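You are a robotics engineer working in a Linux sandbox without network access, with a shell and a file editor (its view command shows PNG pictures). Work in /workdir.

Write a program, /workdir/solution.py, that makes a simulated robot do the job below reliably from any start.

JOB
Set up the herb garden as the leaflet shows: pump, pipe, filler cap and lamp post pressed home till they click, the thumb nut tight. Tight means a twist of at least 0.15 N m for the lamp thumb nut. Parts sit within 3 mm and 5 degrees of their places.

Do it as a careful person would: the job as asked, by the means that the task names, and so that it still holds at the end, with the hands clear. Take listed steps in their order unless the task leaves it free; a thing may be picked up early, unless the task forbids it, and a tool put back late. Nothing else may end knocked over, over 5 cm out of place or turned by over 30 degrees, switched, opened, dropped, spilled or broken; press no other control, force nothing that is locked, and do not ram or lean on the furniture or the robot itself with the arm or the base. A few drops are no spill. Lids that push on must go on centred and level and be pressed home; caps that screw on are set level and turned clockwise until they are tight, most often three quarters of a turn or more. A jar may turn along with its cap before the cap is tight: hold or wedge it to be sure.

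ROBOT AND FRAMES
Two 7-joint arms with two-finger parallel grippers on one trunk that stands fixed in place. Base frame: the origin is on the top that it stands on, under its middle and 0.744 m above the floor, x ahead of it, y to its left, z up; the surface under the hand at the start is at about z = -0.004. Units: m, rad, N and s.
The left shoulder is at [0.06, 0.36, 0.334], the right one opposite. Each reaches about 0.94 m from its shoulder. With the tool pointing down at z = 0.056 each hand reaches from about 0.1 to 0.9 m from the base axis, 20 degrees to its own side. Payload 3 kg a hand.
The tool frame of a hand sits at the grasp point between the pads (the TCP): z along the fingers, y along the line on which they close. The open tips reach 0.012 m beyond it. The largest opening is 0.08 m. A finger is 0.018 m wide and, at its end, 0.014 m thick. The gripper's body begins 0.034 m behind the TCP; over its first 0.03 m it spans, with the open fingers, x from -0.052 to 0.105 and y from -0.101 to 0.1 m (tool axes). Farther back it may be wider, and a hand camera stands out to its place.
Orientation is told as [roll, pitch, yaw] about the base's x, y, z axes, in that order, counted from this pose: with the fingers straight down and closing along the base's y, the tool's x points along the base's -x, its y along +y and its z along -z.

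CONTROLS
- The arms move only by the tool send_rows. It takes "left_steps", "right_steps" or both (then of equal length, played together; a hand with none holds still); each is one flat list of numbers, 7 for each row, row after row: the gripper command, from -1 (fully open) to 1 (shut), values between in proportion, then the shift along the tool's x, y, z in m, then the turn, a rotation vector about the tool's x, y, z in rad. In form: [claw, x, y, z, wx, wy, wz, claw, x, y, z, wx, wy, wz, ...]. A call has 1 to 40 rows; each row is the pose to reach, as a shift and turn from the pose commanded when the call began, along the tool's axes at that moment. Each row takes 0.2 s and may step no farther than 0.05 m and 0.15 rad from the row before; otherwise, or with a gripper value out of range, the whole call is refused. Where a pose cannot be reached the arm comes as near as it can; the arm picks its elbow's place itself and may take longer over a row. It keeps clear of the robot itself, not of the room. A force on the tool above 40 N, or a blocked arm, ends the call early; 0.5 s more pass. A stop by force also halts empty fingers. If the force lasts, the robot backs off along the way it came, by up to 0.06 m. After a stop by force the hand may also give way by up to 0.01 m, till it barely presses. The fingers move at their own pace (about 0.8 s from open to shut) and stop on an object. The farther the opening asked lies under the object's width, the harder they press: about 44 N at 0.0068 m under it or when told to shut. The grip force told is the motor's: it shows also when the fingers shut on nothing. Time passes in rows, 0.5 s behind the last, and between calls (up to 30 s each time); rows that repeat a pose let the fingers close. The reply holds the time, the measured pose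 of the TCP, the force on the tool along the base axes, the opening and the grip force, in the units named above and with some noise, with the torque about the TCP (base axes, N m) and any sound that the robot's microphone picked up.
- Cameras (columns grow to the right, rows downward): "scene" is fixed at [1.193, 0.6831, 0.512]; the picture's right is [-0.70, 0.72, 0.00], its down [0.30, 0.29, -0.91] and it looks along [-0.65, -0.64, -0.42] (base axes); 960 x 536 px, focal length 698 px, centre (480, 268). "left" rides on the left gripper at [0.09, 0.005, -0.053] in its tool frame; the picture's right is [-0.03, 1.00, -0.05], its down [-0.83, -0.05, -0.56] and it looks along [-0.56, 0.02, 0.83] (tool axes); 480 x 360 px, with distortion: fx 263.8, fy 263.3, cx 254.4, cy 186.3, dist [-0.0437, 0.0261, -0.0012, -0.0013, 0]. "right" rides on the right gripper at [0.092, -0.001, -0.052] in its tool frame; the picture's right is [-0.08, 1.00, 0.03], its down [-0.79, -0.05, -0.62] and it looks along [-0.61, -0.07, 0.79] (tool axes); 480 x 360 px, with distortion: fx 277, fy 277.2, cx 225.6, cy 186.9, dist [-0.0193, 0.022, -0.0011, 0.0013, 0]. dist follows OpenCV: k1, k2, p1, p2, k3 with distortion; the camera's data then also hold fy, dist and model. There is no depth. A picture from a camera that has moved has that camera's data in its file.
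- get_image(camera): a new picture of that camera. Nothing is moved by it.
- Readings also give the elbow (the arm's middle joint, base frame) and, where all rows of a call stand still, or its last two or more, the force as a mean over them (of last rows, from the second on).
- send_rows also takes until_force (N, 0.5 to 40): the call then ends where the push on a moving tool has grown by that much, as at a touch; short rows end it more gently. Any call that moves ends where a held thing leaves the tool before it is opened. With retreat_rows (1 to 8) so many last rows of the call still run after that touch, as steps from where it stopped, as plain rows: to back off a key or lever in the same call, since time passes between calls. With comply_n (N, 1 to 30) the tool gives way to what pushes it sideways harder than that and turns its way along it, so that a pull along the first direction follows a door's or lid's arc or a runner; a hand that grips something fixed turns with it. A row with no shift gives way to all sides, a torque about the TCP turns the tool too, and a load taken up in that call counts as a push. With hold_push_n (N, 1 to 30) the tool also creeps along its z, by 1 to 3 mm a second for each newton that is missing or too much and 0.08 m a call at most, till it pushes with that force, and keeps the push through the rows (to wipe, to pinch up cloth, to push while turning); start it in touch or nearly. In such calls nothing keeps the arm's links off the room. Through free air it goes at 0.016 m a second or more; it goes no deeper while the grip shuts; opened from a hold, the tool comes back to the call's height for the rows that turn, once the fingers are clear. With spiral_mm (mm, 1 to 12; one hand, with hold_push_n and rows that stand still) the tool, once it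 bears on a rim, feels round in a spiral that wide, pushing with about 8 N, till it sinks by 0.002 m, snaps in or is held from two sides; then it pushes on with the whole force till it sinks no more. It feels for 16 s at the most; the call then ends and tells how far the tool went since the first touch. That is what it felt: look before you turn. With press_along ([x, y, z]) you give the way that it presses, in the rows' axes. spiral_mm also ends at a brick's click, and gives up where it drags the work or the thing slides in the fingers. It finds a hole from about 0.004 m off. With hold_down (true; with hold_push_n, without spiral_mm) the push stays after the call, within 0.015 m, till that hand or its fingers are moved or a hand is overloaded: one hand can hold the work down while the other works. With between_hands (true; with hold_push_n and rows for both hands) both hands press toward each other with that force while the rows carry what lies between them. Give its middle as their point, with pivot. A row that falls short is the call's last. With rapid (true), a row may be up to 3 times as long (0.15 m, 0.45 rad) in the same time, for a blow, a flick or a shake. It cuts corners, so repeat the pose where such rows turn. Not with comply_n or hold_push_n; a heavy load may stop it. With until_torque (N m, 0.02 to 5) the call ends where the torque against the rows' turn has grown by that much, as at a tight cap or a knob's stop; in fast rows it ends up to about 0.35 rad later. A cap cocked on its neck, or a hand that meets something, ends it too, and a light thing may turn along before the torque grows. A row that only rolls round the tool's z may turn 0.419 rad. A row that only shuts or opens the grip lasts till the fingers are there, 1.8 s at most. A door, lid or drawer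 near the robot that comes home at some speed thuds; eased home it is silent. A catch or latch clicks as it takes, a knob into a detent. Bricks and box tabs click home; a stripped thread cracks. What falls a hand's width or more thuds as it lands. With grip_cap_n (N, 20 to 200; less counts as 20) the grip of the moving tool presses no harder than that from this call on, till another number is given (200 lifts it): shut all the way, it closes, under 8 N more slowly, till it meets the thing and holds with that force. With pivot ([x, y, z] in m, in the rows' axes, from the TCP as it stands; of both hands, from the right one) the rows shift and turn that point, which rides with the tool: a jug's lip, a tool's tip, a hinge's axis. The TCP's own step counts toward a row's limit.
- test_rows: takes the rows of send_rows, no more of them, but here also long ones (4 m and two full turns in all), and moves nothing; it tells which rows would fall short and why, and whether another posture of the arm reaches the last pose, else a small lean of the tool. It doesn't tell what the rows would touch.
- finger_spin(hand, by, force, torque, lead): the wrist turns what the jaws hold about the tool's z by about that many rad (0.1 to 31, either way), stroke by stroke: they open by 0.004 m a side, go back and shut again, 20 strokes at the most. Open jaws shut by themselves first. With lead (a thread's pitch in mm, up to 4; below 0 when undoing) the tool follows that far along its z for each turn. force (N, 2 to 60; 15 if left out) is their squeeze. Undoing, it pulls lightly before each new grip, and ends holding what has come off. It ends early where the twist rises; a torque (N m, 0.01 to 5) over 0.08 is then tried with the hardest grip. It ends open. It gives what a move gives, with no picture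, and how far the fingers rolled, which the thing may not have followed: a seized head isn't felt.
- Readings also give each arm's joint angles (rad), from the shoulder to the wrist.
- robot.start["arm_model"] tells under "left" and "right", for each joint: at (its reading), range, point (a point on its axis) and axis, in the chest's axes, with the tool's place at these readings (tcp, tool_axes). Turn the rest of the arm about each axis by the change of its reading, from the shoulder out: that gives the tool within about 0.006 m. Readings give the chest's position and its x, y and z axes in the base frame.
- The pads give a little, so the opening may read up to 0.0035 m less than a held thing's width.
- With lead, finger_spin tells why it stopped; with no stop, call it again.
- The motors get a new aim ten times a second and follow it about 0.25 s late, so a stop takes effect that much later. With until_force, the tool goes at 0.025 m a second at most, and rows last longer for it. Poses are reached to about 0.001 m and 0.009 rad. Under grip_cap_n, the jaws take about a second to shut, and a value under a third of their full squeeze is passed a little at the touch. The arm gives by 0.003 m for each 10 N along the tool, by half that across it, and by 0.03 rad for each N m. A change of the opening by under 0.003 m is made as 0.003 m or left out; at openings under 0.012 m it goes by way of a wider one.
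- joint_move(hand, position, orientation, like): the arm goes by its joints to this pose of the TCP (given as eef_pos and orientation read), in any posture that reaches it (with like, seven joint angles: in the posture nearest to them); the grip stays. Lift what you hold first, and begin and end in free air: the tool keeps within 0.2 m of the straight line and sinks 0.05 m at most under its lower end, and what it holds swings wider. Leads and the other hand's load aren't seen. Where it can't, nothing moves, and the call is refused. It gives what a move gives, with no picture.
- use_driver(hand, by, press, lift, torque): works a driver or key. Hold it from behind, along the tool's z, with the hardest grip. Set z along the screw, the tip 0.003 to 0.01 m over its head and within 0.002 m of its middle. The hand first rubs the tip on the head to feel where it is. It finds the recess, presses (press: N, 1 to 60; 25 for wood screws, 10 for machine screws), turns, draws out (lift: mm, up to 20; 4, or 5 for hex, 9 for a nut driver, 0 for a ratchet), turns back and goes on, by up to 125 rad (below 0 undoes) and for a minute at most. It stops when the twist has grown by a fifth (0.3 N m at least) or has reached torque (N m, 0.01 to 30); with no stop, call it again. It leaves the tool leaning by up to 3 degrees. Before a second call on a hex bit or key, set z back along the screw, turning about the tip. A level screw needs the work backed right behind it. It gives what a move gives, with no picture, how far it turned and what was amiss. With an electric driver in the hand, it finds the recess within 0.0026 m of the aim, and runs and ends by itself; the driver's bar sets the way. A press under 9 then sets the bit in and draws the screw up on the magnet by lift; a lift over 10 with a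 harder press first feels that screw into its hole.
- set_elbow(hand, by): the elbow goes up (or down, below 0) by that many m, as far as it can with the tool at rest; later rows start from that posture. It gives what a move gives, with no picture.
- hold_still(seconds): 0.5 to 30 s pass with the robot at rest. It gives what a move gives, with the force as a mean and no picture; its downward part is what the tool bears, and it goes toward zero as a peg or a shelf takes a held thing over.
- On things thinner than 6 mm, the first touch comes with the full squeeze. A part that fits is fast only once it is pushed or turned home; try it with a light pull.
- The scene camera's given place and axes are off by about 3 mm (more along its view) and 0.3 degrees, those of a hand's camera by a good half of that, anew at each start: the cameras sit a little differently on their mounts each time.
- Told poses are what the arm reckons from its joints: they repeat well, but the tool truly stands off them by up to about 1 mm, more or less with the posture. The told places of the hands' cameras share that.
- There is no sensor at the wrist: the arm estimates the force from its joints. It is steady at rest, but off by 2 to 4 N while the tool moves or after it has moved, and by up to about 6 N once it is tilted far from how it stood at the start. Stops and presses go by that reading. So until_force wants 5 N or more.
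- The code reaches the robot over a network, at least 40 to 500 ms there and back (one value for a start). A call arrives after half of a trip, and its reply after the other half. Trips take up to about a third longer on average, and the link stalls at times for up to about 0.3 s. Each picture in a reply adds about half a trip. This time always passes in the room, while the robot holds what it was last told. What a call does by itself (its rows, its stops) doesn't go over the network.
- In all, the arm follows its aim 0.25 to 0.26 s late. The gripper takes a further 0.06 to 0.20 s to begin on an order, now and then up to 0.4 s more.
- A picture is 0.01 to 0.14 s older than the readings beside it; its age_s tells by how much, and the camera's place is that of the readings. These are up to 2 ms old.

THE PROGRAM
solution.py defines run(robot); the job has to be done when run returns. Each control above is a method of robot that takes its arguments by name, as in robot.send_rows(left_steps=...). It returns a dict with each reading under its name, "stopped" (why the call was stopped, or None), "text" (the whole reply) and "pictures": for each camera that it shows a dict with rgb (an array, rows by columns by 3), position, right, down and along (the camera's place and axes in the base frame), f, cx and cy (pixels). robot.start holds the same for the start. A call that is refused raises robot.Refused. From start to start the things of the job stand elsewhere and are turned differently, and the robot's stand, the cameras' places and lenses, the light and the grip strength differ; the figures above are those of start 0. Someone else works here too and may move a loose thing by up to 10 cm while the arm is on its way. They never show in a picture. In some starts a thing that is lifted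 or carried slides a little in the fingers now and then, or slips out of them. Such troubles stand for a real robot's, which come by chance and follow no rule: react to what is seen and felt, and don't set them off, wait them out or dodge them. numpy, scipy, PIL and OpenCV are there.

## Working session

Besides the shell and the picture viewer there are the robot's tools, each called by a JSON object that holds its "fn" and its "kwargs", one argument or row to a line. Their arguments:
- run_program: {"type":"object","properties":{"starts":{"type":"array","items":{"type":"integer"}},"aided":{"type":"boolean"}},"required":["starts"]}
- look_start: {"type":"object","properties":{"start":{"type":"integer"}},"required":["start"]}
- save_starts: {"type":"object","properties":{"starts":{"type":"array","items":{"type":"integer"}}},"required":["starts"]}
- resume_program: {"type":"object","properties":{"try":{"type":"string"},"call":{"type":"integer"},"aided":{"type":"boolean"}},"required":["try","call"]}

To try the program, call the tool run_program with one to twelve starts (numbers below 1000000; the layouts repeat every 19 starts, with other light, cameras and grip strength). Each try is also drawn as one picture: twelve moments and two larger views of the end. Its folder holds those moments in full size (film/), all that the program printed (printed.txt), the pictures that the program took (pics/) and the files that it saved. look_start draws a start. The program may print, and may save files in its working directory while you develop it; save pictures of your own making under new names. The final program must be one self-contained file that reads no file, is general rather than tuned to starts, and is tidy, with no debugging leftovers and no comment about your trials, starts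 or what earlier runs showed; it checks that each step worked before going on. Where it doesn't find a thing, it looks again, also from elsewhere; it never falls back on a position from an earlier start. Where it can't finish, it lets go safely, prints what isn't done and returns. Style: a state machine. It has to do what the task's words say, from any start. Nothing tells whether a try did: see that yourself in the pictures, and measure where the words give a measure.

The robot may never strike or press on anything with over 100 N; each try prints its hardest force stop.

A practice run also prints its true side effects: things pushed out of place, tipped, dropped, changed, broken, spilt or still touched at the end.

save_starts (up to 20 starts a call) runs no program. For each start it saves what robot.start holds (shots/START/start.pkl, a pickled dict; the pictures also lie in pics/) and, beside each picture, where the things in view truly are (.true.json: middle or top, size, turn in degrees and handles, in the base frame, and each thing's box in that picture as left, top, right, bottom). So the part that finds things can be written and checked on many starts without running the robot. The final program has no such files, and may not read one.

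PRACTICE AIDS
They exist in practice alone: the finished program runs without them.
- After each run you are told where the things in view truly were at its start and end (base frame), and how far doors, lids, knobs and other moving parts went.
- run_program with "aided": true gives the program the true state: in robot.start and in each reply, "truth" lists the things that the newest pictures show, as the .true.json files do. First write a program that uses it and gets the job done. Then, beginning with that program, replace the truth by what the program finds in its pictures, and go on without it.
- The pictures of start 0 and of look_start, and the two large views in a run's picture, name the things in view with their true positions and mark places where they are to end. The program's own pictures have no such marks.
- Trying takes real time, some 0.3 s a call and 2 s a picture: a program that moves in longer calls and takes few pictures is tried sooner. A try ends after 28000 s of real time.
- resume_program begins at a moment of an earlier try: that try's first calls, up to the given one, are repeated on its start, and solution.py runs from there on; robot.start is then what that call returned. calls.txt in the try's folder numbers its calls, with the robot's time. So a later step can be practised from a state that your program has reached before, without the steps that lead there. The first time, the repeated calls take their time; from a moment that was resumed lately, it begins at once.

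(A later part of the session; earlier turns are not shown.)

View /workdir/tmp/m0.png

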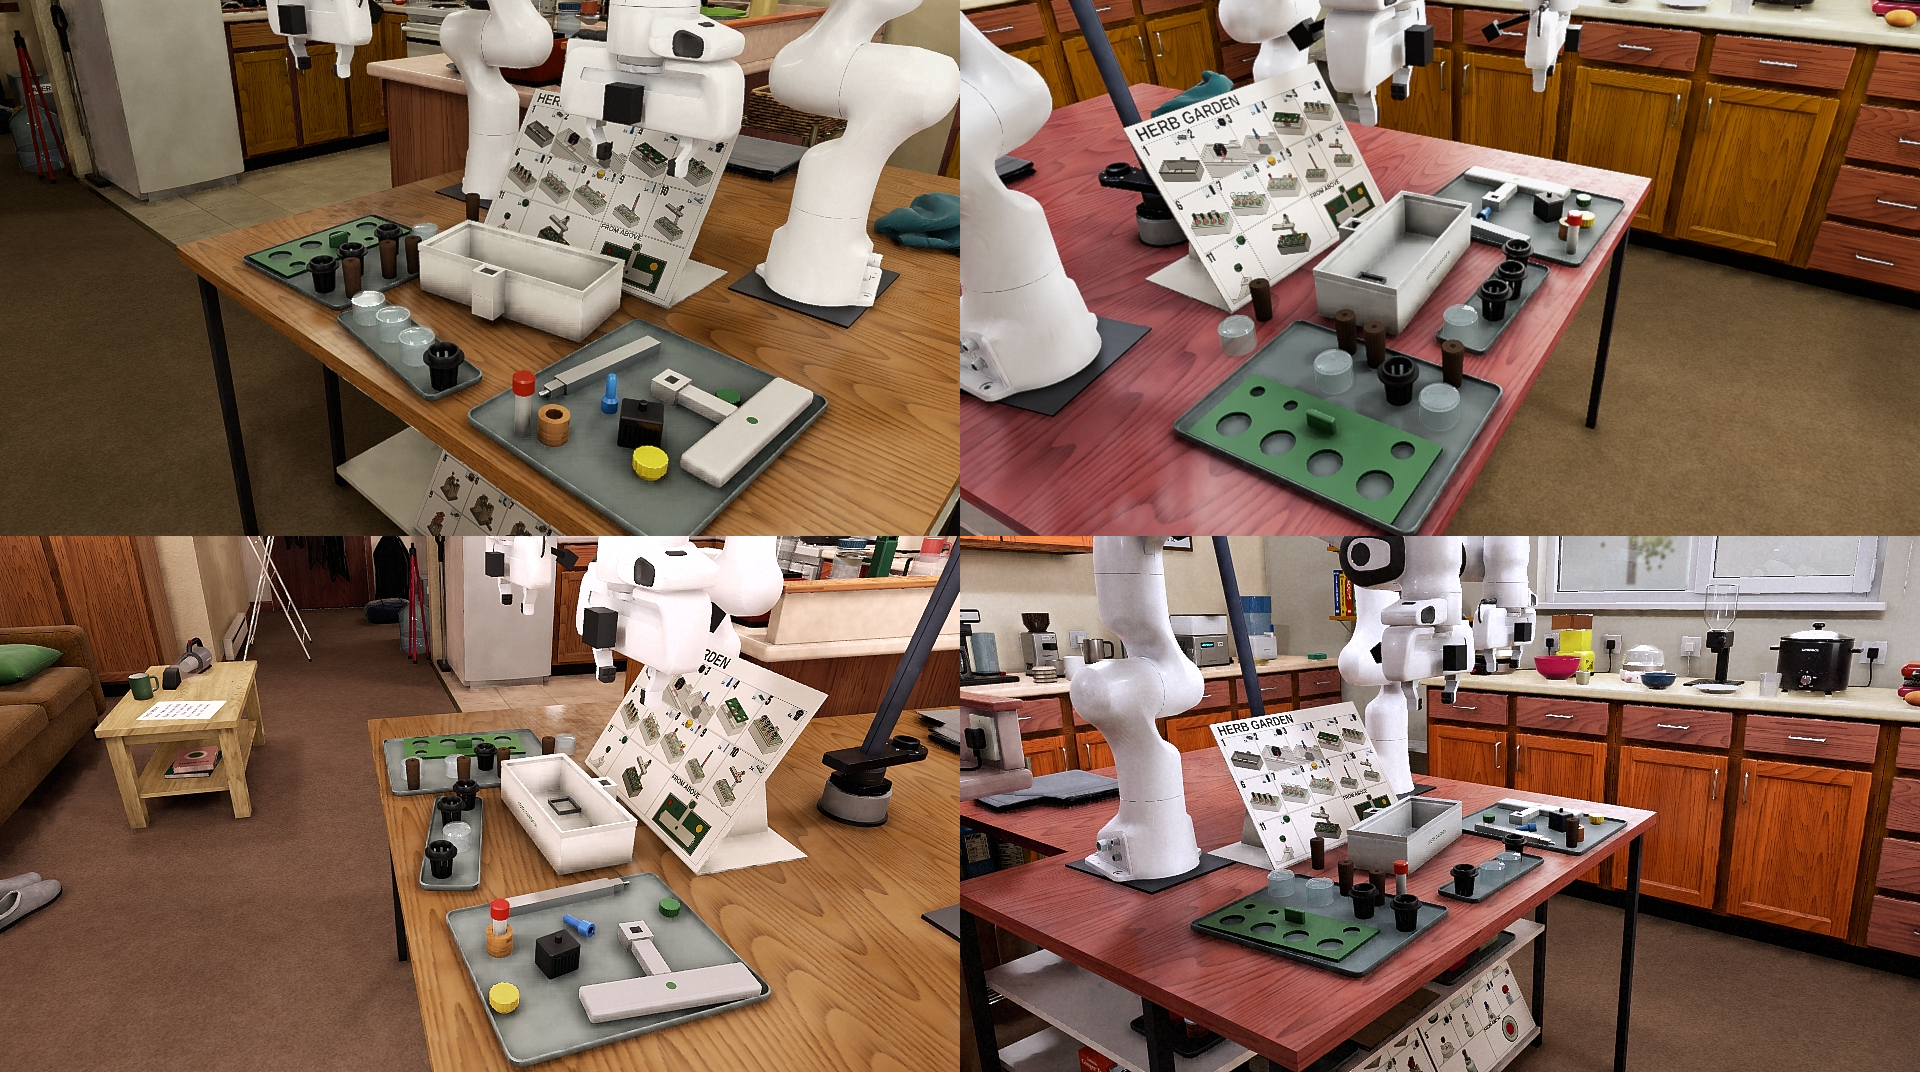

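View /workdir/tmp/m1.png

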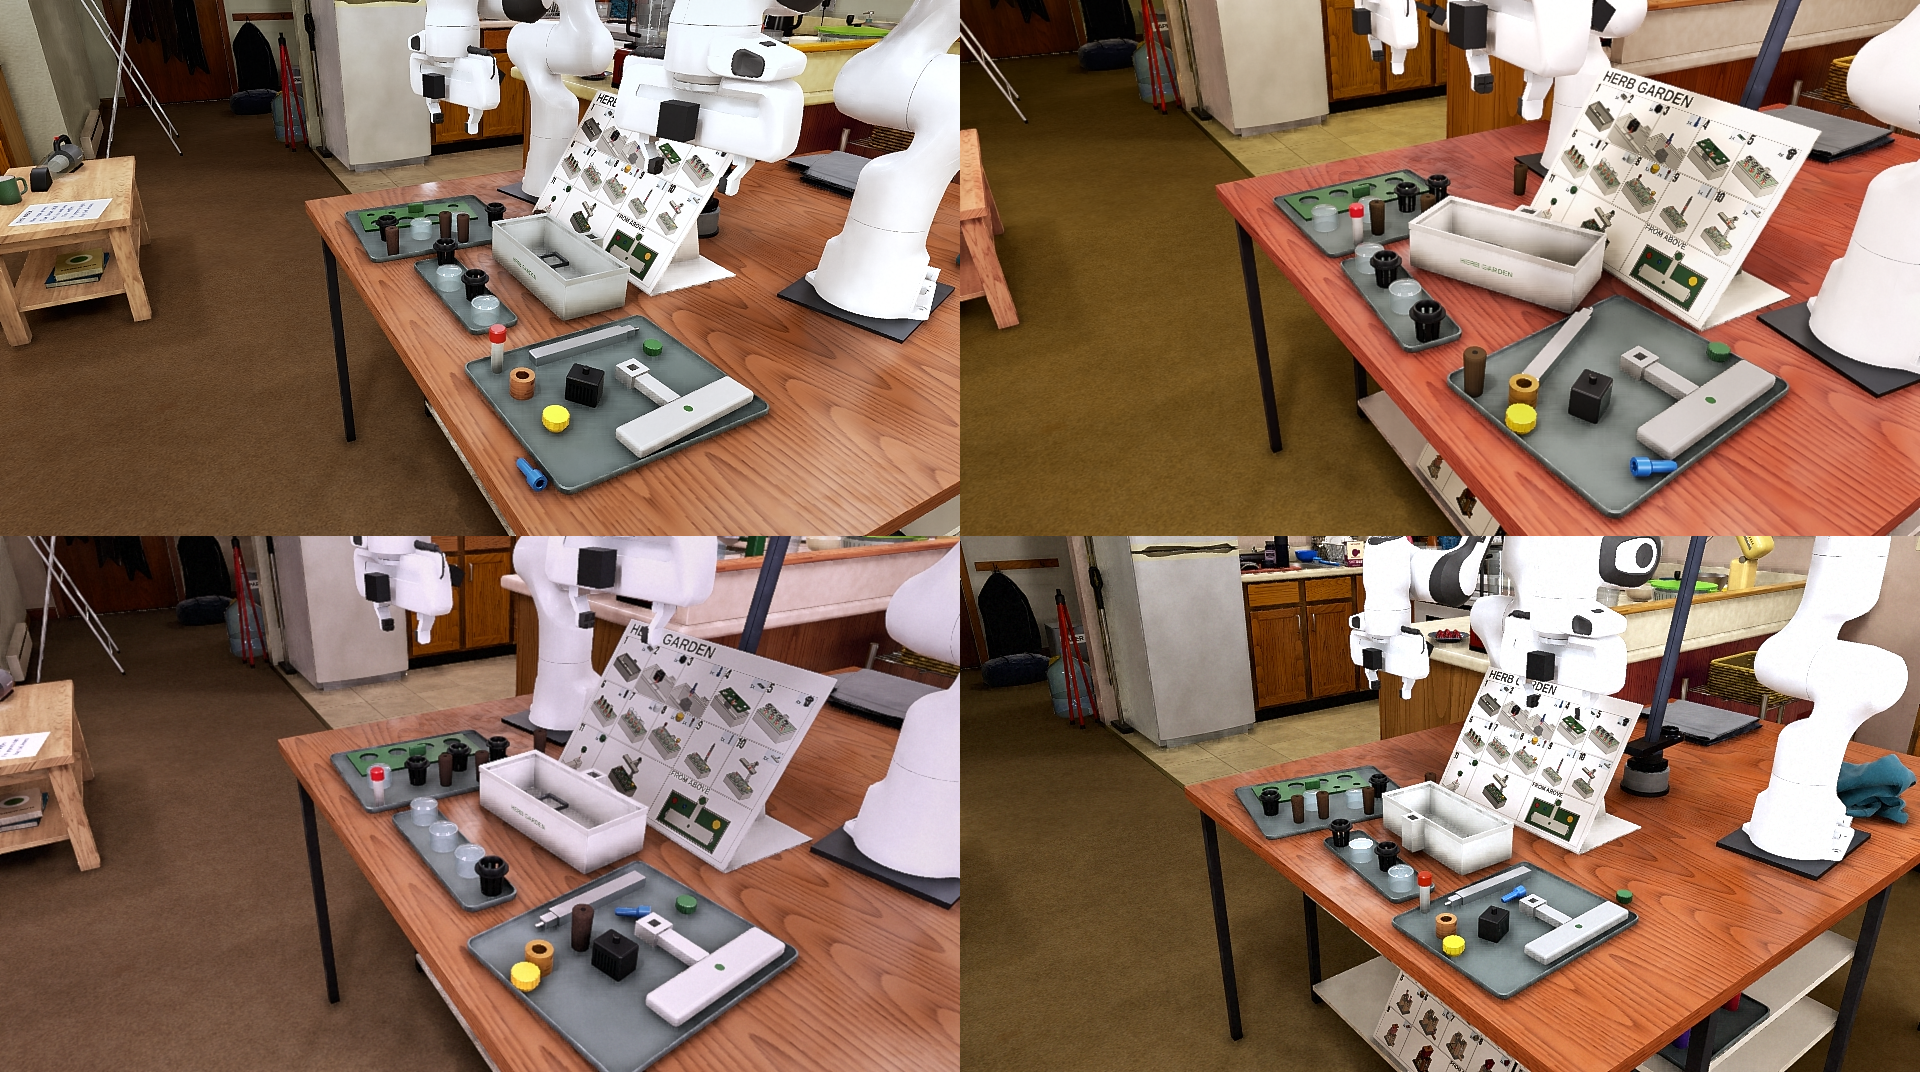

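View /workdir/tmp/m2.png

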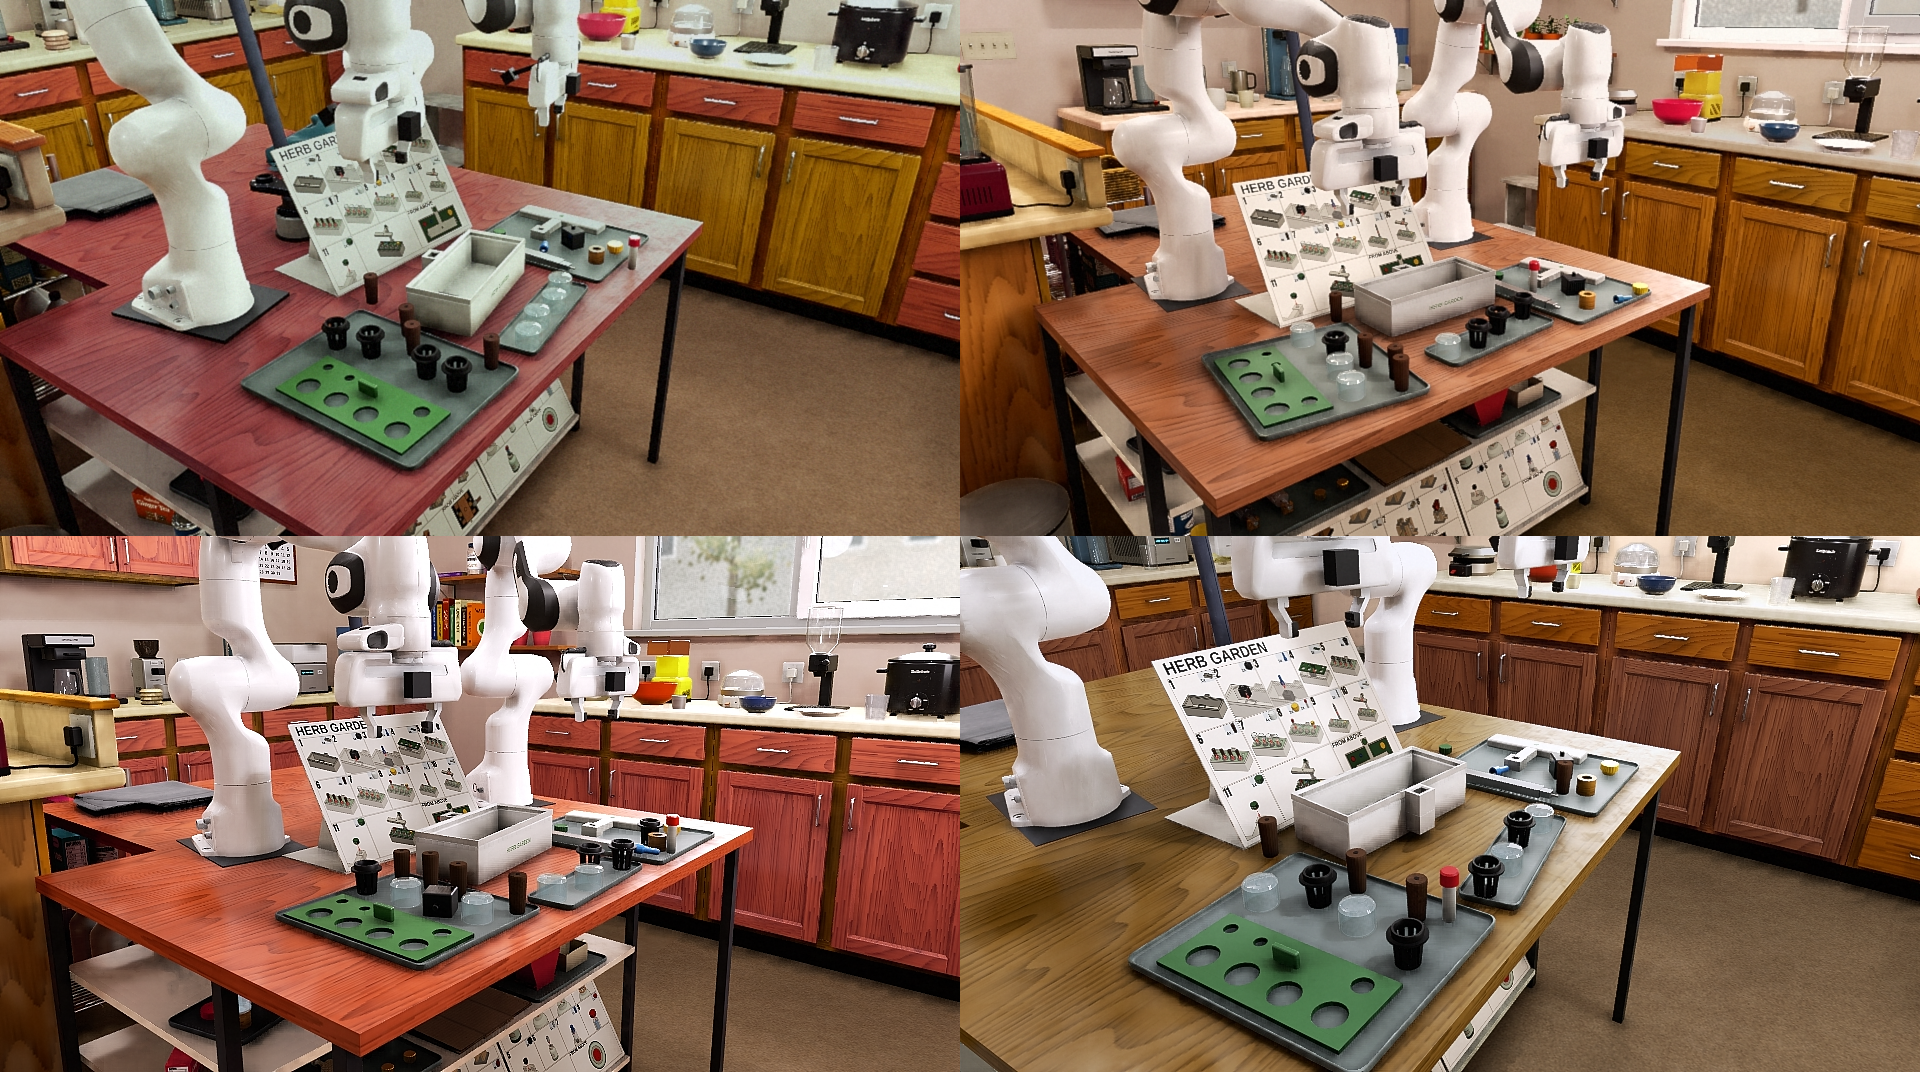

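View /workdir/tmp/m3.png

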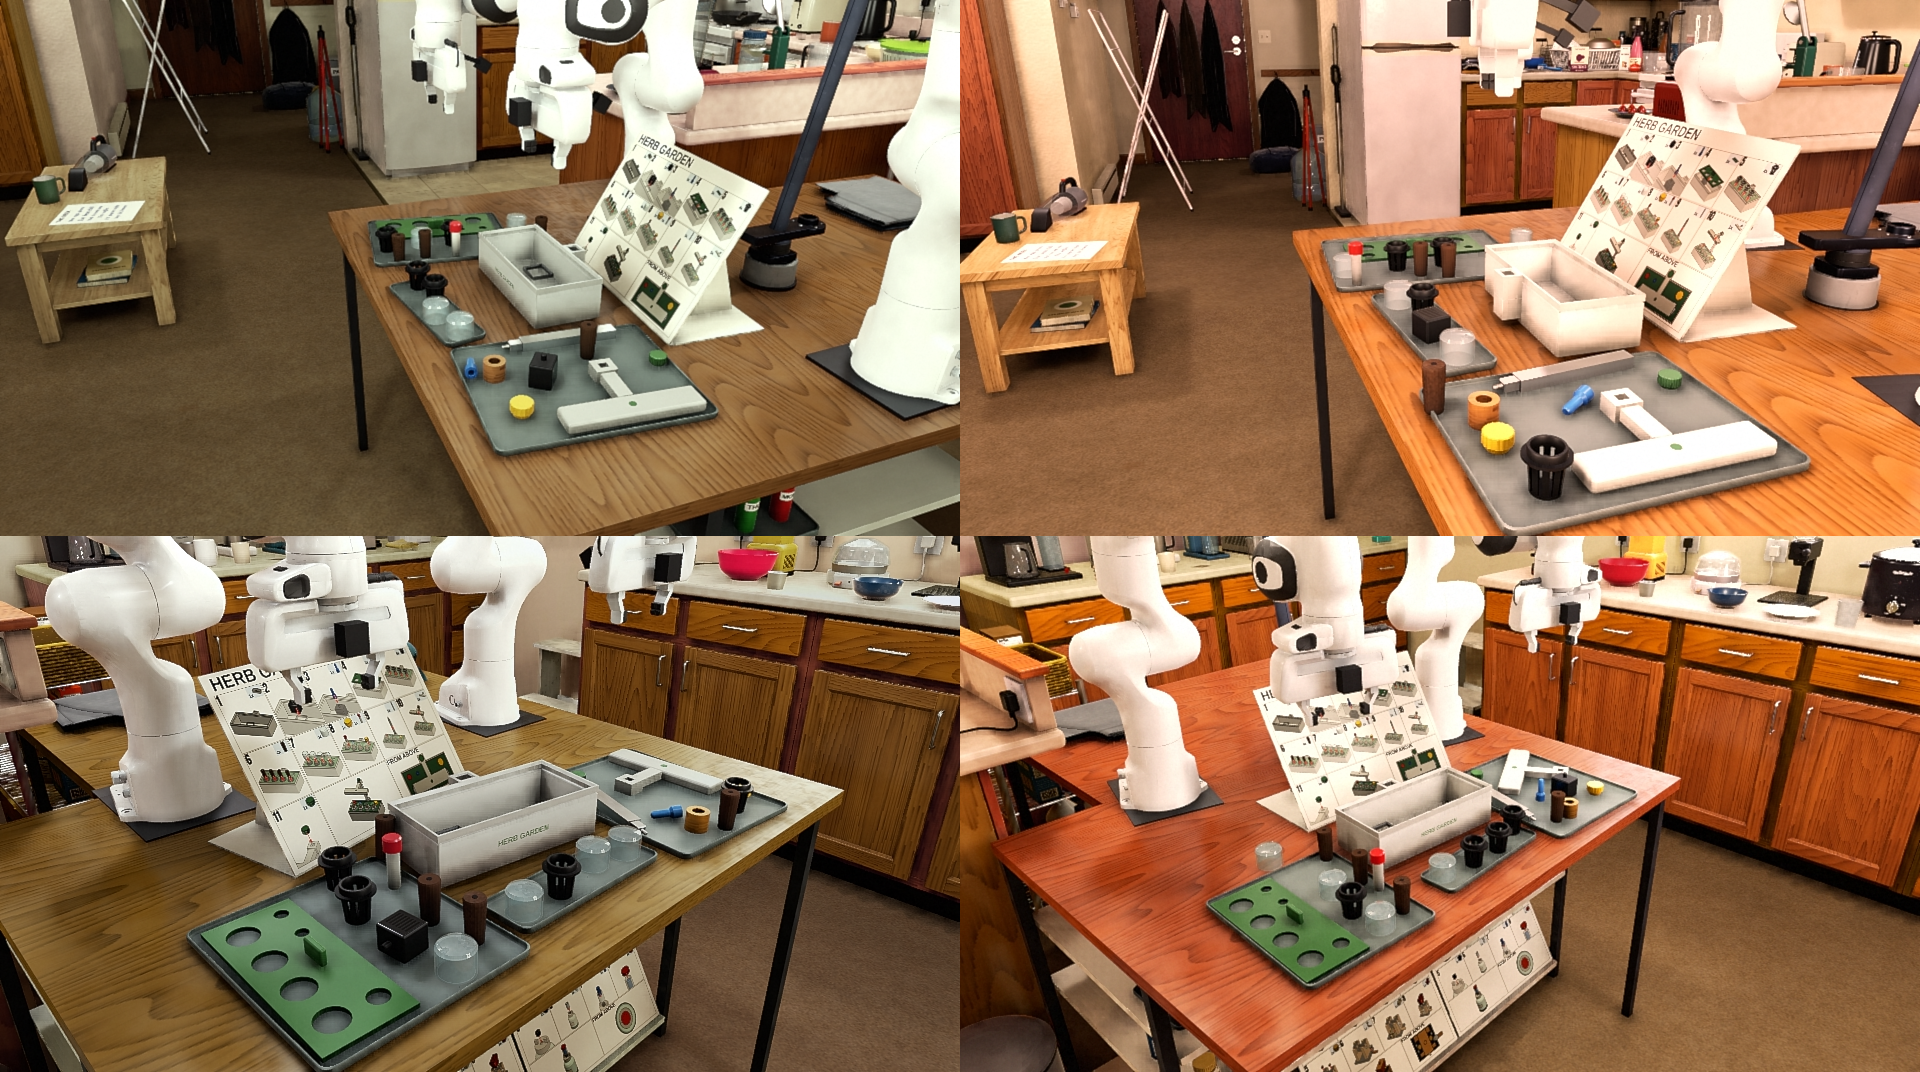

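View /workdir/tmp/m4.png

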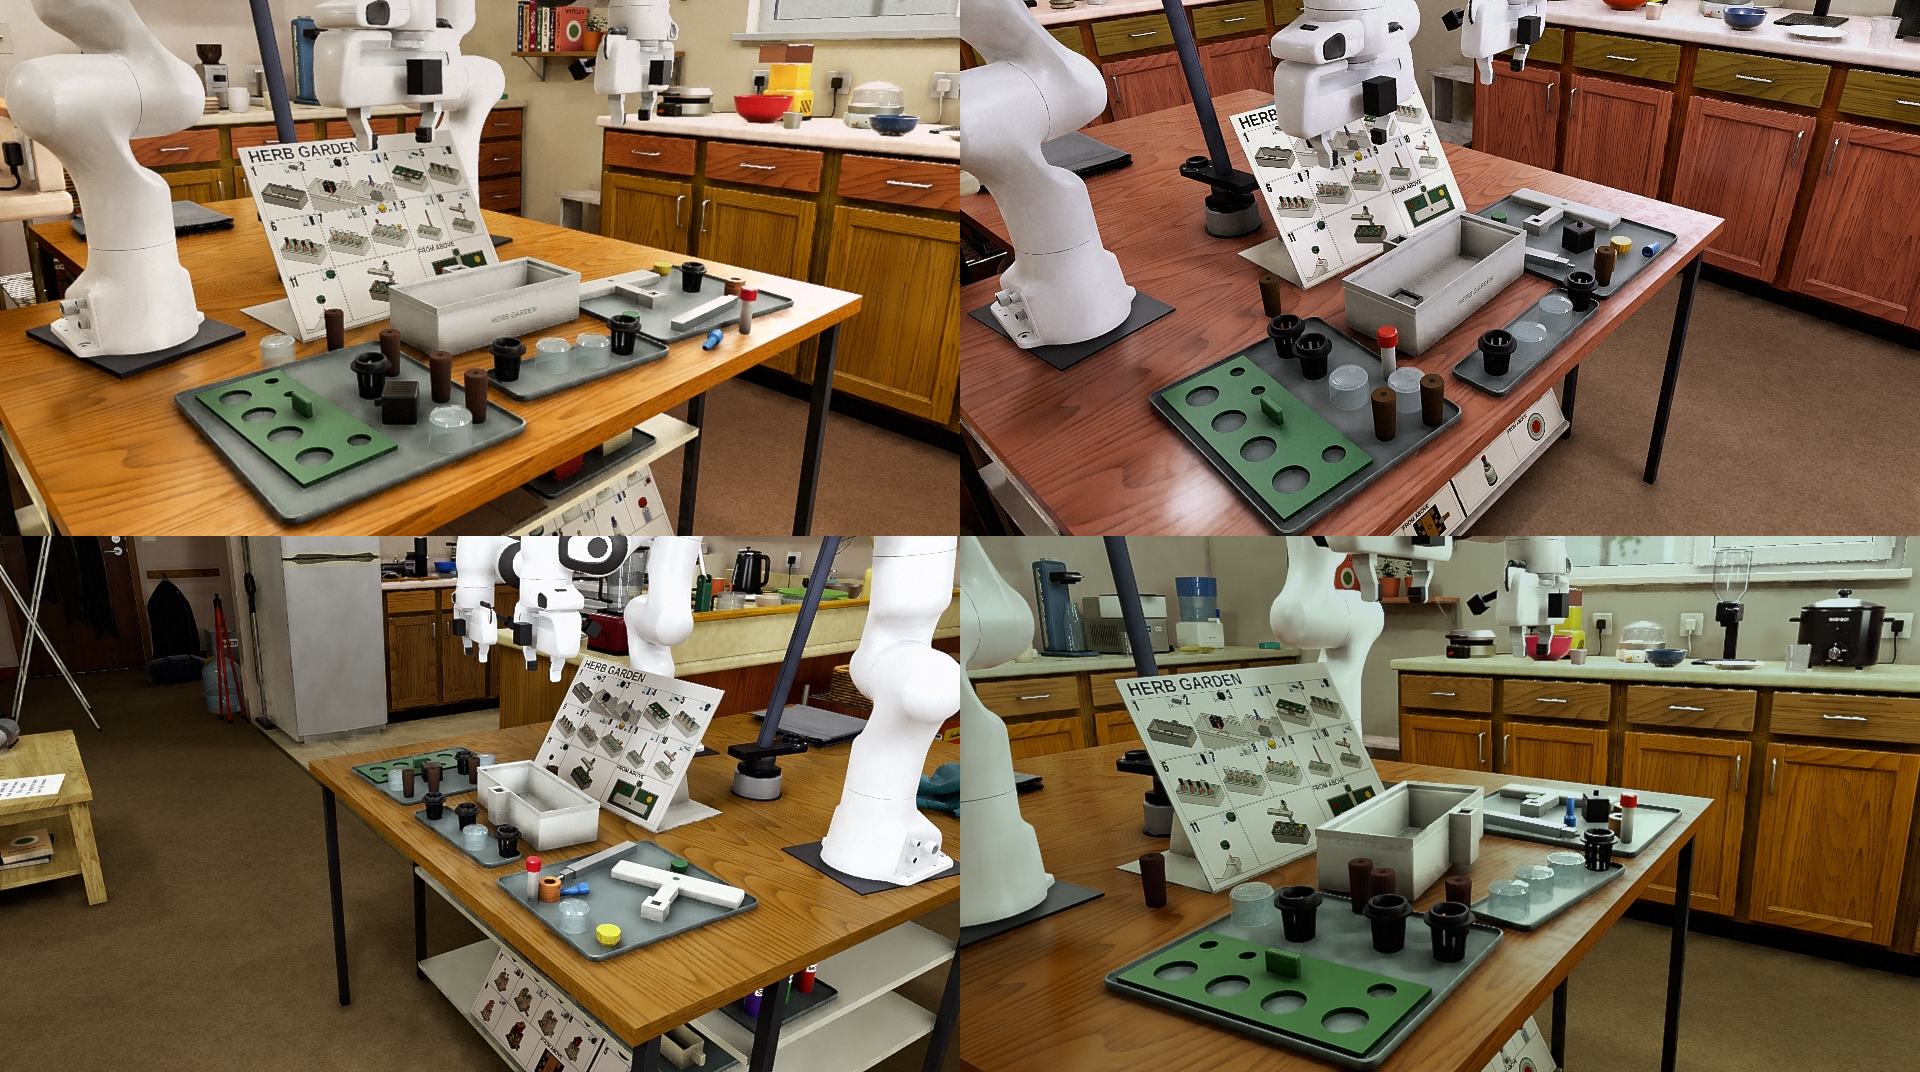

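```bash
cd /workdir; python3 -c "
import json,collections
names=collections.Counter()
for s in range(20):
    T={}
    for c in ['scene','left','right']:
        for t in json.load(open(f'shots/{s}/pics/000_{c}.true.json'))['things']:
            T[(t['name'],tuple(t.get('centre',t.get('top',[]))))]=t
    for (n,c),t in T.items(): names[n]+=1
    for n in ['herb garden tank','planting deck','grow lamp']:
        for (m,c),t in T.items():
            if m==n: print(s,n[-4:],c,t.get('size'),t.get('yaw'),t.get('foot_top_z'),end=' | ')
    print()
print(names)
"
```

```text
0 tank (0.446, 0.039, 0.038) [0.294, 0.166, 0.084] -81.0 [-0.004, 0.08] | 0 deck (0.511, -0.349, 0.015) [0.279, 0.119, 0.03] 2.0 [0.0, 0.03] | 0 lamp (0.501, 0.406, 0.011) [0.224, 0.148, 0.022] 177.0 [0.0, 0.023] | 
1 tank (0.443, -0.021, 0.039) [0.294, 0.166, 0.084] 84.0 [-0.003, 0.081] | 1 deck (0.485, -0.399, 0.016) [0.279, 0.119, 0.03] -10.0 [0.001, 0.031] | 1 lamp (0.56, 0.33, 0.013) [0.224, 0.148, 0.022] 167.0 [0.001, 0.024] | 
2 tank (0.491, -0.118, 0.032) [0.266, 0.15, 0.076] 87.0 [-0.006, 0.07] | 2 deck (0.551, -0.501, 0.012) [0.252, 0.108, 0.027] -12.0 [-0.002, 0.025] | 2 lamp (0.555, 0.231, 0.008) [0.202, 0.134, 0.02] 172.0 [-0.002, 0.018] | 
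3 tank (0.383, -0.024, 0.034) [0.275, 0.155, 0.079] 100.0 [-0.005, 0.074] | 3 deck (0.462, -0.432, 0.013) [0.261, 0.111, 0.028] 6.0 [-0.001, 0.027] | 3 lamp (0.501, 0.322, 0.009) [0.209, 0.138, 0.021] 178.0 [-0.001, 0.02] | 
4 tank (0.393, -0.02, 0.032) [0.26, 0.147, 0.075] 74.0 [-0.006, 0.069] | 4 deck (0.419, -0.422, 0.012) [0.247, 0.106, 0.026] 157.0 [-0.001, 0.025] | 4 lamp (0.549, 0.296, 0.008) [0.198, 0.131, 0.02] 171.0 [-0.002, 0.018] | 
5 tank (0.414, -0.008, 0.033) [0.278, 0.157, 0.079] 125.0 [-0.006, 0.073] | 5 deck (0.55, -0.377, 0.011) [0.264, 0.113, 0.028] 8.0 [-0.003, 0.026] | 5 lamp (0.379, 0.346, 0.008) [0.211, 0.14, 0.021] -166.0 [-0.002, 0.019] | 
6 tank (0.386, -0.034, 0.028) [0.263, 0.148, 0.075] 85.0 [-0.01, 0.066] | 6 deck (0.417, -0.412, 0.008) [0.249, 0.107, 0.027] -14.0 [-0.005, 0.021] | 6 lamp (0.509, 0.289, 0.004) [0.2, 0.132, 0.02] 177.0 [-0.006, 0.014] | 
7 tank (0.548, -0.105, 0.028) [0.261, 0.148, 0.075] -96.0 [-0.009, 0.066] | 7 deck (0.573, -0.509, 0.008) [0.248, 0.106, 0.026] -17.0 [-0.005, 0.021] | 7 lamp (0.608, 0.233, 0.005) [0.199, 0.131, 0.02] 178.0 [-0.005, 0.014] | 
8 tank (0.469, -0.134, 0.031) [0.274, 0.155, 0.078] 89.0 [-0.008, 0.071] | 8 deck (0.464, -0.508, 0.01) [0.26, 0.111, 0.028] -13.0 [-0.004, 0.024] | 8 lamp (0.535, 0.229, 0.007) [0.208, 0.138, 0.021] 168.0 [-0.004, 0.017] | 
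9 tank (0.465, -0.022, 0.038) [0.274, 0.155, 0.079] 93.0 [-0.001, 0.077] | 9 deck (0.586, -0.422, 0.017) [0.26, 0.111, 0.028] -5.0 [0.003, 0.031] | 9 lamp (0.499, 0.324, 0.013) [0.209, 0.138, 0.021] -167.0 [0.003, 0.023] | 
10 tank (0.435, -0.045, 0.04) [0.293, 0.166, 0.084] 109.0 [-0.002, 0.082] | 10 deck (0.611, -0.398, 0.016) [0.278, 0.119, 0.03] 11.0 [0.001, 0.031] | 10 lamp (0.436, 0.316, 0.013) [0.223, 0.148, 0.022] -164.0 [0.002, 0.024] | 
11 tank (0.482, -0.021, 0.038) [0.272, 0.154, 0.078] -86.0 [-0.001, 0.077] | 11 deck (0.675, -0.367, 0.017) [0.259, 0.111, 0.028] 13.0 [0.003, 0.031] | 11 lamp (0.47, 0.357, 0.013) [0.207, 0.137, 0.021] -167.0 [0.003, 0.024] | 
12 tank (0.446, -0.133, 0.034) [0.286, 0.162, 0.082] 88.0 [-0.007, 0.075] | 12 deck (0.532, -0.523, 0.012) [0.271, 0.116, 0.029] -11.0 [-0.003, 0.026] | 12 lamp (0.509, 0.24, 0.008) [0.217, 0.144, 0.022] 173.0 [-0.003, 0.019] | 
13 tank (0.49, 0.034, 0.038) [0.274, 0.155, 0.078] -78.0 [-0.001, 0.077] | 13 deck (0.67, -0.324, 0.017) [0.26, 0.111, 0.028] 11.0 [0.003, 0.031] | 13 lamp (0.462, 0.377, 0.013) [0.208, 0.138, 0.021] -167.0 [0.003, 0.024] | 
14 tank (0.504, -0.056, 0.039) [0.292, 0.165, 0.084] 83.0 [-0.003, 0.081] | 14 deck (0.6, -0.437, 0.016) [0.277, 0.119, 0.03] 0.0 [0.001, 0.031] | 14 lamp (0.539, 0.305, 0.012) [0.222, 0.147, 0.022] -180.0 [0.001, 0.023] | 
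15 tank (0.488, 0.015, 0.039) [0.295, 0.167, 0.084] 99.0 [-0.003, 0.081] | 15 deck (0.658, -0.329, 0.016) [0.28, 0.12, 0.03] 11.0 [0.001, 0.031] | 15 lamp (0.433, 0.39, 0.012) [0.224, 0.149, 0.022] -46.0 [0.001, 0.023] | 
16 tank (0.411, -0.02, 0.03) [0.269, 0.152, 0.077] 74.0 [-0.008, 0.069] | 16 deck (0.425, -0.405, 0.009) [0.256, 0.109, 0.027] -12.0 [-0.005, 0.023] | 16 lamp (0.539, 0.231, 0.006) [0.205, 0.136, 0.02] -110.0 [-0.004, 0.016] | 
17 tank (0.474, -0.003, 0.04) [0.299, 0.169, 0.086] 87.0 [-0.003, 0.083] | 17 deck (0.477, -0.381, 0.016) [0.284, 0.121, 0.03] -11.0 [0.001, 0.031] | 17 lamp (0.512, 0.357, 0.013) [0.227, 0.151, 0.023] 175.0 [0.001, 0.024] | 
18 tank (0.55, -0.021, 0.037) [0.28, 0.158, 0.08] -86.0 [-0.003, 0.077] | 18 deck (0.669, -0.418, 0.015) [0.265, 0.113, 0.028] 14.0 [0.001, 0.029] | 18 lamp (0.473, 0.359, 0.012) [0.213, 0.141, 0.021] -52.0 [0.001, 0.023] | 
19 tank (0.446, 0.039, 0.038) [0.294, 0.166, 0.084] -81.0 [-0.004, 0.08] | 19 deck (0.511, -0.349, 0.015) [0.279, 0.119, 0.03] 2.0 [0.0, 0.03] | 19 lamp (0.501, 0.406, 0.011) [0.224, 0.148, 0.022] 177.0 [0.0, 0.023] | 
Counter({'net pot': 80, 'seed plug': 80, 'sprouting dome': 80, 'herb garden tank': 20, 'planting deck': 20, 'water gauge': 20, 'grow lamp': 20})
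```

```bash
cd /workdir; mkdir -p dev; cat > dev/base.py <<'EOF'
import math, time, pickle, os
import numpy as np, cv2
from scipy.spatial.transform import Rotation as Rot
R0 = np.diag([-1.0, 1.0, -1.0])
def rv(v): return Rot.from_rotvec(v).as_matrix()
def logr(R): return Rot.from_matrix(R).as_rotvec()
def rz(a): return rv([0,0,a])
def ori2R(o): return Rot.from_euler('xyz', o).as_matrix() @ R0
def R2ori(R): return Rot.from_matrix(R @ R0.T).as_euler('xyz')
def down(yaw=0., pitch=0.): return rz(yaw) @ rv([0,pitch,0]) @ R0
class Cam:
    def __init__(s, d):
        s.rgb = np.asarray(d['rgb']) if 'rgb' in d else None
        s.p = np.array(d['position'],float)
        R = np.array([d['right'], d['down'], d['along']],float).T
        u,_,vt=np.linalg.svd(R); s.R=u@vt
        s.K = np.array([[d['f'],0,d['cx']],[0,d.get('fy',d['f']),d['cy']],[0,0,1.]])
        s.dist = np.array(d.get('dist',[0]*5),float)
    def proj(s, P):
        P=np.asarray(P,float); Q=(P.reshape(-1,3)-s.p)@s.R
        uv,_=cv2.projectPoints(Q,np.zeros(3),np.zeros(3),s.K,s.dist)
        return uv.reshape(P.shape[:-1]+(2,))
    def ray(s, uv):
        uv=np.asarray(uv,float)
        n=cv2.undistortPoints(uv.reshape(-1,1,2),s.K,s.dist).reshape(-1,2)
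        return (np.c_[n,np.ones(len(n))]@s.R.T).reshape(uv.shape[:-1]+(3,))
    def on_z(s, uv, z):
        r=s.ray(uv); return s.p+r*((z-s.p[2])/r[...,2:3])
class Kin:
    def __init__(s, m, chest_p, chest_ax):
        C=np.array(chest_ax,float).T; c=np.array(chest_p,float)
        s.q0=np.array(m['at']); s.lim=np.array(m['range'])
        s.pt=np.array(m['point'])@C.T+c; s.ax=np.array(m['axis'])@C.T
        s.ax/=np.linalg.norm(s.ax,axis=1)[:,None]
        s.tcp=C@np.array(m['tcp'])+c; s.R=C@np.array(m['tool_axes']).T
    def fk(s,q):
        R=np.eye(3); t=np.zeros(3); P=[];A=[]
        for i in range(7):
            p=R@s.pt[i]+t; a=R@s.ax[i]; P.append(p);A.append(a)
            Q=rv(a*(q[i]-s.q0[i])); R=Q@R; t=Q@(t-p)+p
        return R@s.tcp+t, R@s.R, np.array(P), np.array(A)
class Arm:
    def __init__(s, robot, side):
        s.robot=robot; s.side=side; s.take(robot.start); s.claw=1-2*min(s.w,0.08)/0.08
        if s.r[side+'_grip_force']>3: s.claw=1
        s.cp=s.p.copy(); s.cR=s.R.copy()
    def take(s,r):
        s.r=r; k=s.side+'_'
        s.p=np.array(r[k+'eef_pos']); s.R=ori2R(r[k+'orientation']); s.w=r[k+'gripper_width']
        s.F=np.array(r[k+'contact_force']); s.q=np.array(r[k+'joint angles'])
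    def move(s,p=None,R=None,claw=None,step=0.04,turn=0.13,hold=0,**kw):
        p=s.cp if p is None else np.array(p,float); R=s.cR if R is None else R
        if claw is not None: s.claw=claw
        d=s.cR.T@(p-s.cp); w=logr(s.cR.T@R)
        n=max(1,int(np.ceil(max(np.linalg.norm(d)/step,np.linalg.norm(w)/turn))))
        n=min(n,40-hold)
        rows=[]
        for i in list(range(1,n+1))+[n]*hold:
            rows+=[float(s.claw)]+[float(x) for x in np.r_[d,w]*i/n]
        r=s.robot.send_rows(**{s.side+'_steps':rows},**kw); s.take(r)
        if r['stopped'] or np.linalg.norm(s.p-p)>0.006: s.cp=s.p.copy(); s.cR=s.R.copy()
        else: s.cp=p.copy(); s.cR=R.copy()
        return r
EOF
python3 - <<'EOF'
import sys; sys.path.insert(0,'/workdir/dev')
from base import *
for s,pts in [(1,[(260,313),(424,213)]),(0,[(668,306),(727,272)])]:
    d=pickle.load(open(f'/workdir/shots/{s}/start.pkl','rb'))
    c=Cam(d['pictures']['scene'])
    print(c.on_z(pts,-0.003))
for s in range(20):
    d=pickle.load(open(f'/workdir/shots/{s}/start.pkl','rb'))
    o=[]
    for side in ['left','right']:
        c=Cam(d['pictures'][side]); R=ori2R(d[side+'_orientation']); p=np.array(d[side+'_eef_pos'])
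        o+=[p.round(2),np.round(d[side+'_orientation'],2),(R.T@(c.p-p)).round(3),(R.T@c.R[:,2]).round(2),c.K[0,0]]
    print(s,*o)
EOF
```

```text
[[ 0.23728182 -0.19436836 -0.003     ]
 [ 0.35744193  0.19107013 -0.003     ]]
[[ 0.28065887  0.21055384 -0.003     ]
 [ 0.0945239   0.21759853 -0.003     ]]
0 [0.54 0.29 0.3 ] [0. 0. 0.] [ 0.09   0.005 -0.052] [-0.56  0.02  0.83] 263.8 [ 0.6  -0.19  0.36] [-0. -0.  0.] [ 0.092 -0.001 -0.051] [-0.61 -0.07  0.79] 277.0
1 [0.63 0.23 0.28] [ 0. -0. -0.] [ 0.09   0.004 -0.052] [-0.63  0.04  0.78] 254.6 [ 0.51 -0.2   0.35] [0. 0. 0.] [ 0.087  0.    -0.052] [-0.63  0.04  0.78] 305.9
2 [0.56 0.11 0.32] [ 0.  0. -0.] [ 0.092 -0.002 -0.053] [-0.63  0.03  0.78] 268.5 [ 0.5  -0.34  0.32] [ 0.  0. -0.] [ 0.083  0.004 -0.051] [-0.55  0.03  0.83] 261.1
3 [0.51 0.16 0.36] [0. 0. 0.] [ 0.089 -0.001 -0.048] [-0.58  0.06  0.81] 267.7 [ 0.6  -0.24  0.34] [ 0.  0. -0.] [ 0.084 -0.005 -0.052] [-0.62  0.04  0.78] 282.3
4 [0.52 0.27 0.29] [0. 0. 0.] [ 0.086 -0.004 -0.053] [-0.56 -0.01  0.83] 280.3 [ 0.48 -0.21  0.26] [0. 0. 0.] [ 0.085 -0.004 -0.053] [-0.53  0.01  0.85] 262.7
5 [0.59 0.26 0.36] [0. 0. 0.] [ 0.083 -0.003 -0.05 ] [-0.63  0.05  0.78] 275.4 [ 0.52 -0.28  0.28] [0. 0. 0.] [ 0.087  0.004 -0.055] [-0.6  -0.06  0.8 ] 246.9
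6 [0.5  0.13 0.36] [0. 0. 0.] [ 0.09  -0.004 -0.053] [-0.5   0.02  0.87] 274.2 [ 0.54 -0.24  0.3 ] [0. 0. 0.] [ 0.088  0.002 -0.052] [-0.51  0.02  0.86] 257.5
7 [0.59 0.19 0.34] [0. 0. 0.] [ 0.09   0.001 -0.048] [-0.53 -0.01  0.85] 264.9 [ 0.52 -0.28  0.26] [0. 0. 0.] [ 0.082 -0.003 -0.05 ] [-0.57  0.01  0.82] 306.7
8 [0.55 0.13 0.29] [0. 0. 0.] [ 0.086 -0.005 -0.054] [-0.58 -0.02  0.81] 278.0 [ 0.45 -0.36  0.33] [0. 0. 0.] [ 0.085  0.004 -0.052] [-0.6  -0.07  0.8 ] 263.2
9 [0.66 0.22 0.28] [ 0.  0. -0.] [ 0.089  0.006 -0.047] [-0.53  0.07  0.85] 286.2 [ 0.63 -0.24  0.29] [0. 0. 0.] [ 0.09  -0.003 -0.051] [-0.51 -0.05  0.86] 273.6
10 [0.54 0.16 0.28] [0. 0. 0.] [ 0.094  0.    -0.053] [-0.6   0.03  0.8 ] 295.3 [ 0.59 -0.33  0.29] [0. 0. 0.] [ 0.091 -0.006 -0.053] [-0.62 -0.03  0.78] 279.7
11 [0.54 0.27 0.35] [0. 0. 0.] [ 0.089  0.005 -0.053] [-0.56  0.02  0.83] 305.9 [ 0.56 -0.18  0.35] [0. 0. 0.] [ 0.082 -0.006 -0.049] [-0.56  0.02  0.83] 270.9
12 [0.56 0.06 0.34] [0. 0. 0.] [ 0.084 -0.002 -0.051] [-0.56  0.06  0.82] 265.3 [ 0.57 -0.36  0.33] [0. 0. 0.] [ 0.088 -0.006 -0.051] [-0.57  0.05  0.82] 307.7
13 [0.6  0.21 0.36] [0. 0. 0.] [ 0.093  0.005 -0.052] [-0.58 -0.03  0.81] 285.4 [ 0.5  -0.26  0.33] [0. 0. 0.] [ 0.084  0.004 -0.051] [-0.56 -0.03  0.83] 274.9
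14 [0.6  0.15 0.33] [0. 0. 0.] [ 0.089  0.006 -0.051] [-0.54  0.07  0.84] 286.1 [ 0.48 -0.29  0.28] [0. 0. 0.] [ 0.091  0.003 -0.055] [-0.55  0.01  0.84] 293.3
15 [0.55 0.31 0.36] [0. 0. 0.] [ 0.091  0.001 -0.053] [-0.62 -0.07  0.78] 264.7 [ 0.62 -0.19  0.33] [0. 0. 0.] [ 0.089 -0.003 -0.051] [-0.62 -0.06  0.78] 264.2
16 [0.54 0.19 0.3 ] [0. 0. 0.] [ 0.092 -0.002 -0.054] [-0.59 -0.    0.8 ] 298.6 [ 0.47 -0.27  0.3 ] [0. 0. 0.] [ 0.093 -0.006 -0.054] [-0.6   0.01  0.8 ] 281.6
17 [0.49 0.17 0.33] [ 0. -0. -0.] [ 0.085  0.006 -0.053] [-0.51 -0.06  0.86] 253.7 [ 0.5  -0.2   0.32] [0. 0. 0.] [ 0.083  0.003 -0.049] [-0.61  0.06  0.79] 285.1
18 [0.56 0.05 0.32] [0. 0. 0.] [ 0.087 -0.004 -0.051] [-0.61  0.06  0.79] 276.2 [ 0.51 -0.44  0.27] [0. 0. 0.] [ 0.087 -0.006 -0.052] [-0.56 -0.04  0.83] 282.1
19 [0.52 0.26 0.29] [-0.  0.  0.] [ 0.091  0.005 -0.054] [-0.61  0.05  0.79] 302.1 [ 0.51 -0.12  0.37] [0. 0. 0.] [ 0.088 -0.001 -0.05 ] [-0.57  0.06  0.82] 299.3
```

```bash
cd /workdir; cat > dev/e1.py <<'EOF'
def run(robot):
    print(os.getcwd(), os.listdir('.'), os.path.exists('/workdir/dev'), os.cpu_count())
    L=Arm(robot,'left'); Rr=Arm(robot,'right')
    c=Cam(robot.start['pictures']['left']); off=L.R.T@(c.p-L.p); al=L.R.T@c.R[:,2]
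    Rr.move([0.5,-0.45,0.35])
    L.move([0.55,0.15,0.35],down(-1.6))
    r=L.move([0.50,0.05,0.35],down(-3.1))
    print({k:v for k,v in r.items() if k not in('pictures',)}, r['pictures'].keys())
    def look(t,R,d):
        cp=np.array(t)-R@al*d
        r=L.move(cp-R@off,R); print(r['stopped'],L.p,L.q, r['pictures'].keys())
        r=robot.get_image(camera='left')
    look([0.22,0.01,0.14],down(-3.14,-0.3),0.30)
    for t in [[0.185,0.12,0.21],[0.185,0.01,0.21],[0.185,-0.1,0.21],[0.22,-0.1,0.13],[0.22,0.01,0.13],[0.22,0.12,0.13]]:
        look(t,down(-3.14,-0.3),0.17)
    for t in [[0.26,0.12,0.05],[0.26,0.01,0.05],[0.26,-0.1,0.05]]:
        look(t,down(-3.14,-0.15),0.17)
    robot.get_image(camera='scene')
EOF
cat dev/base.py dev/e1.py > solution.py
```

```text
(no output)
```

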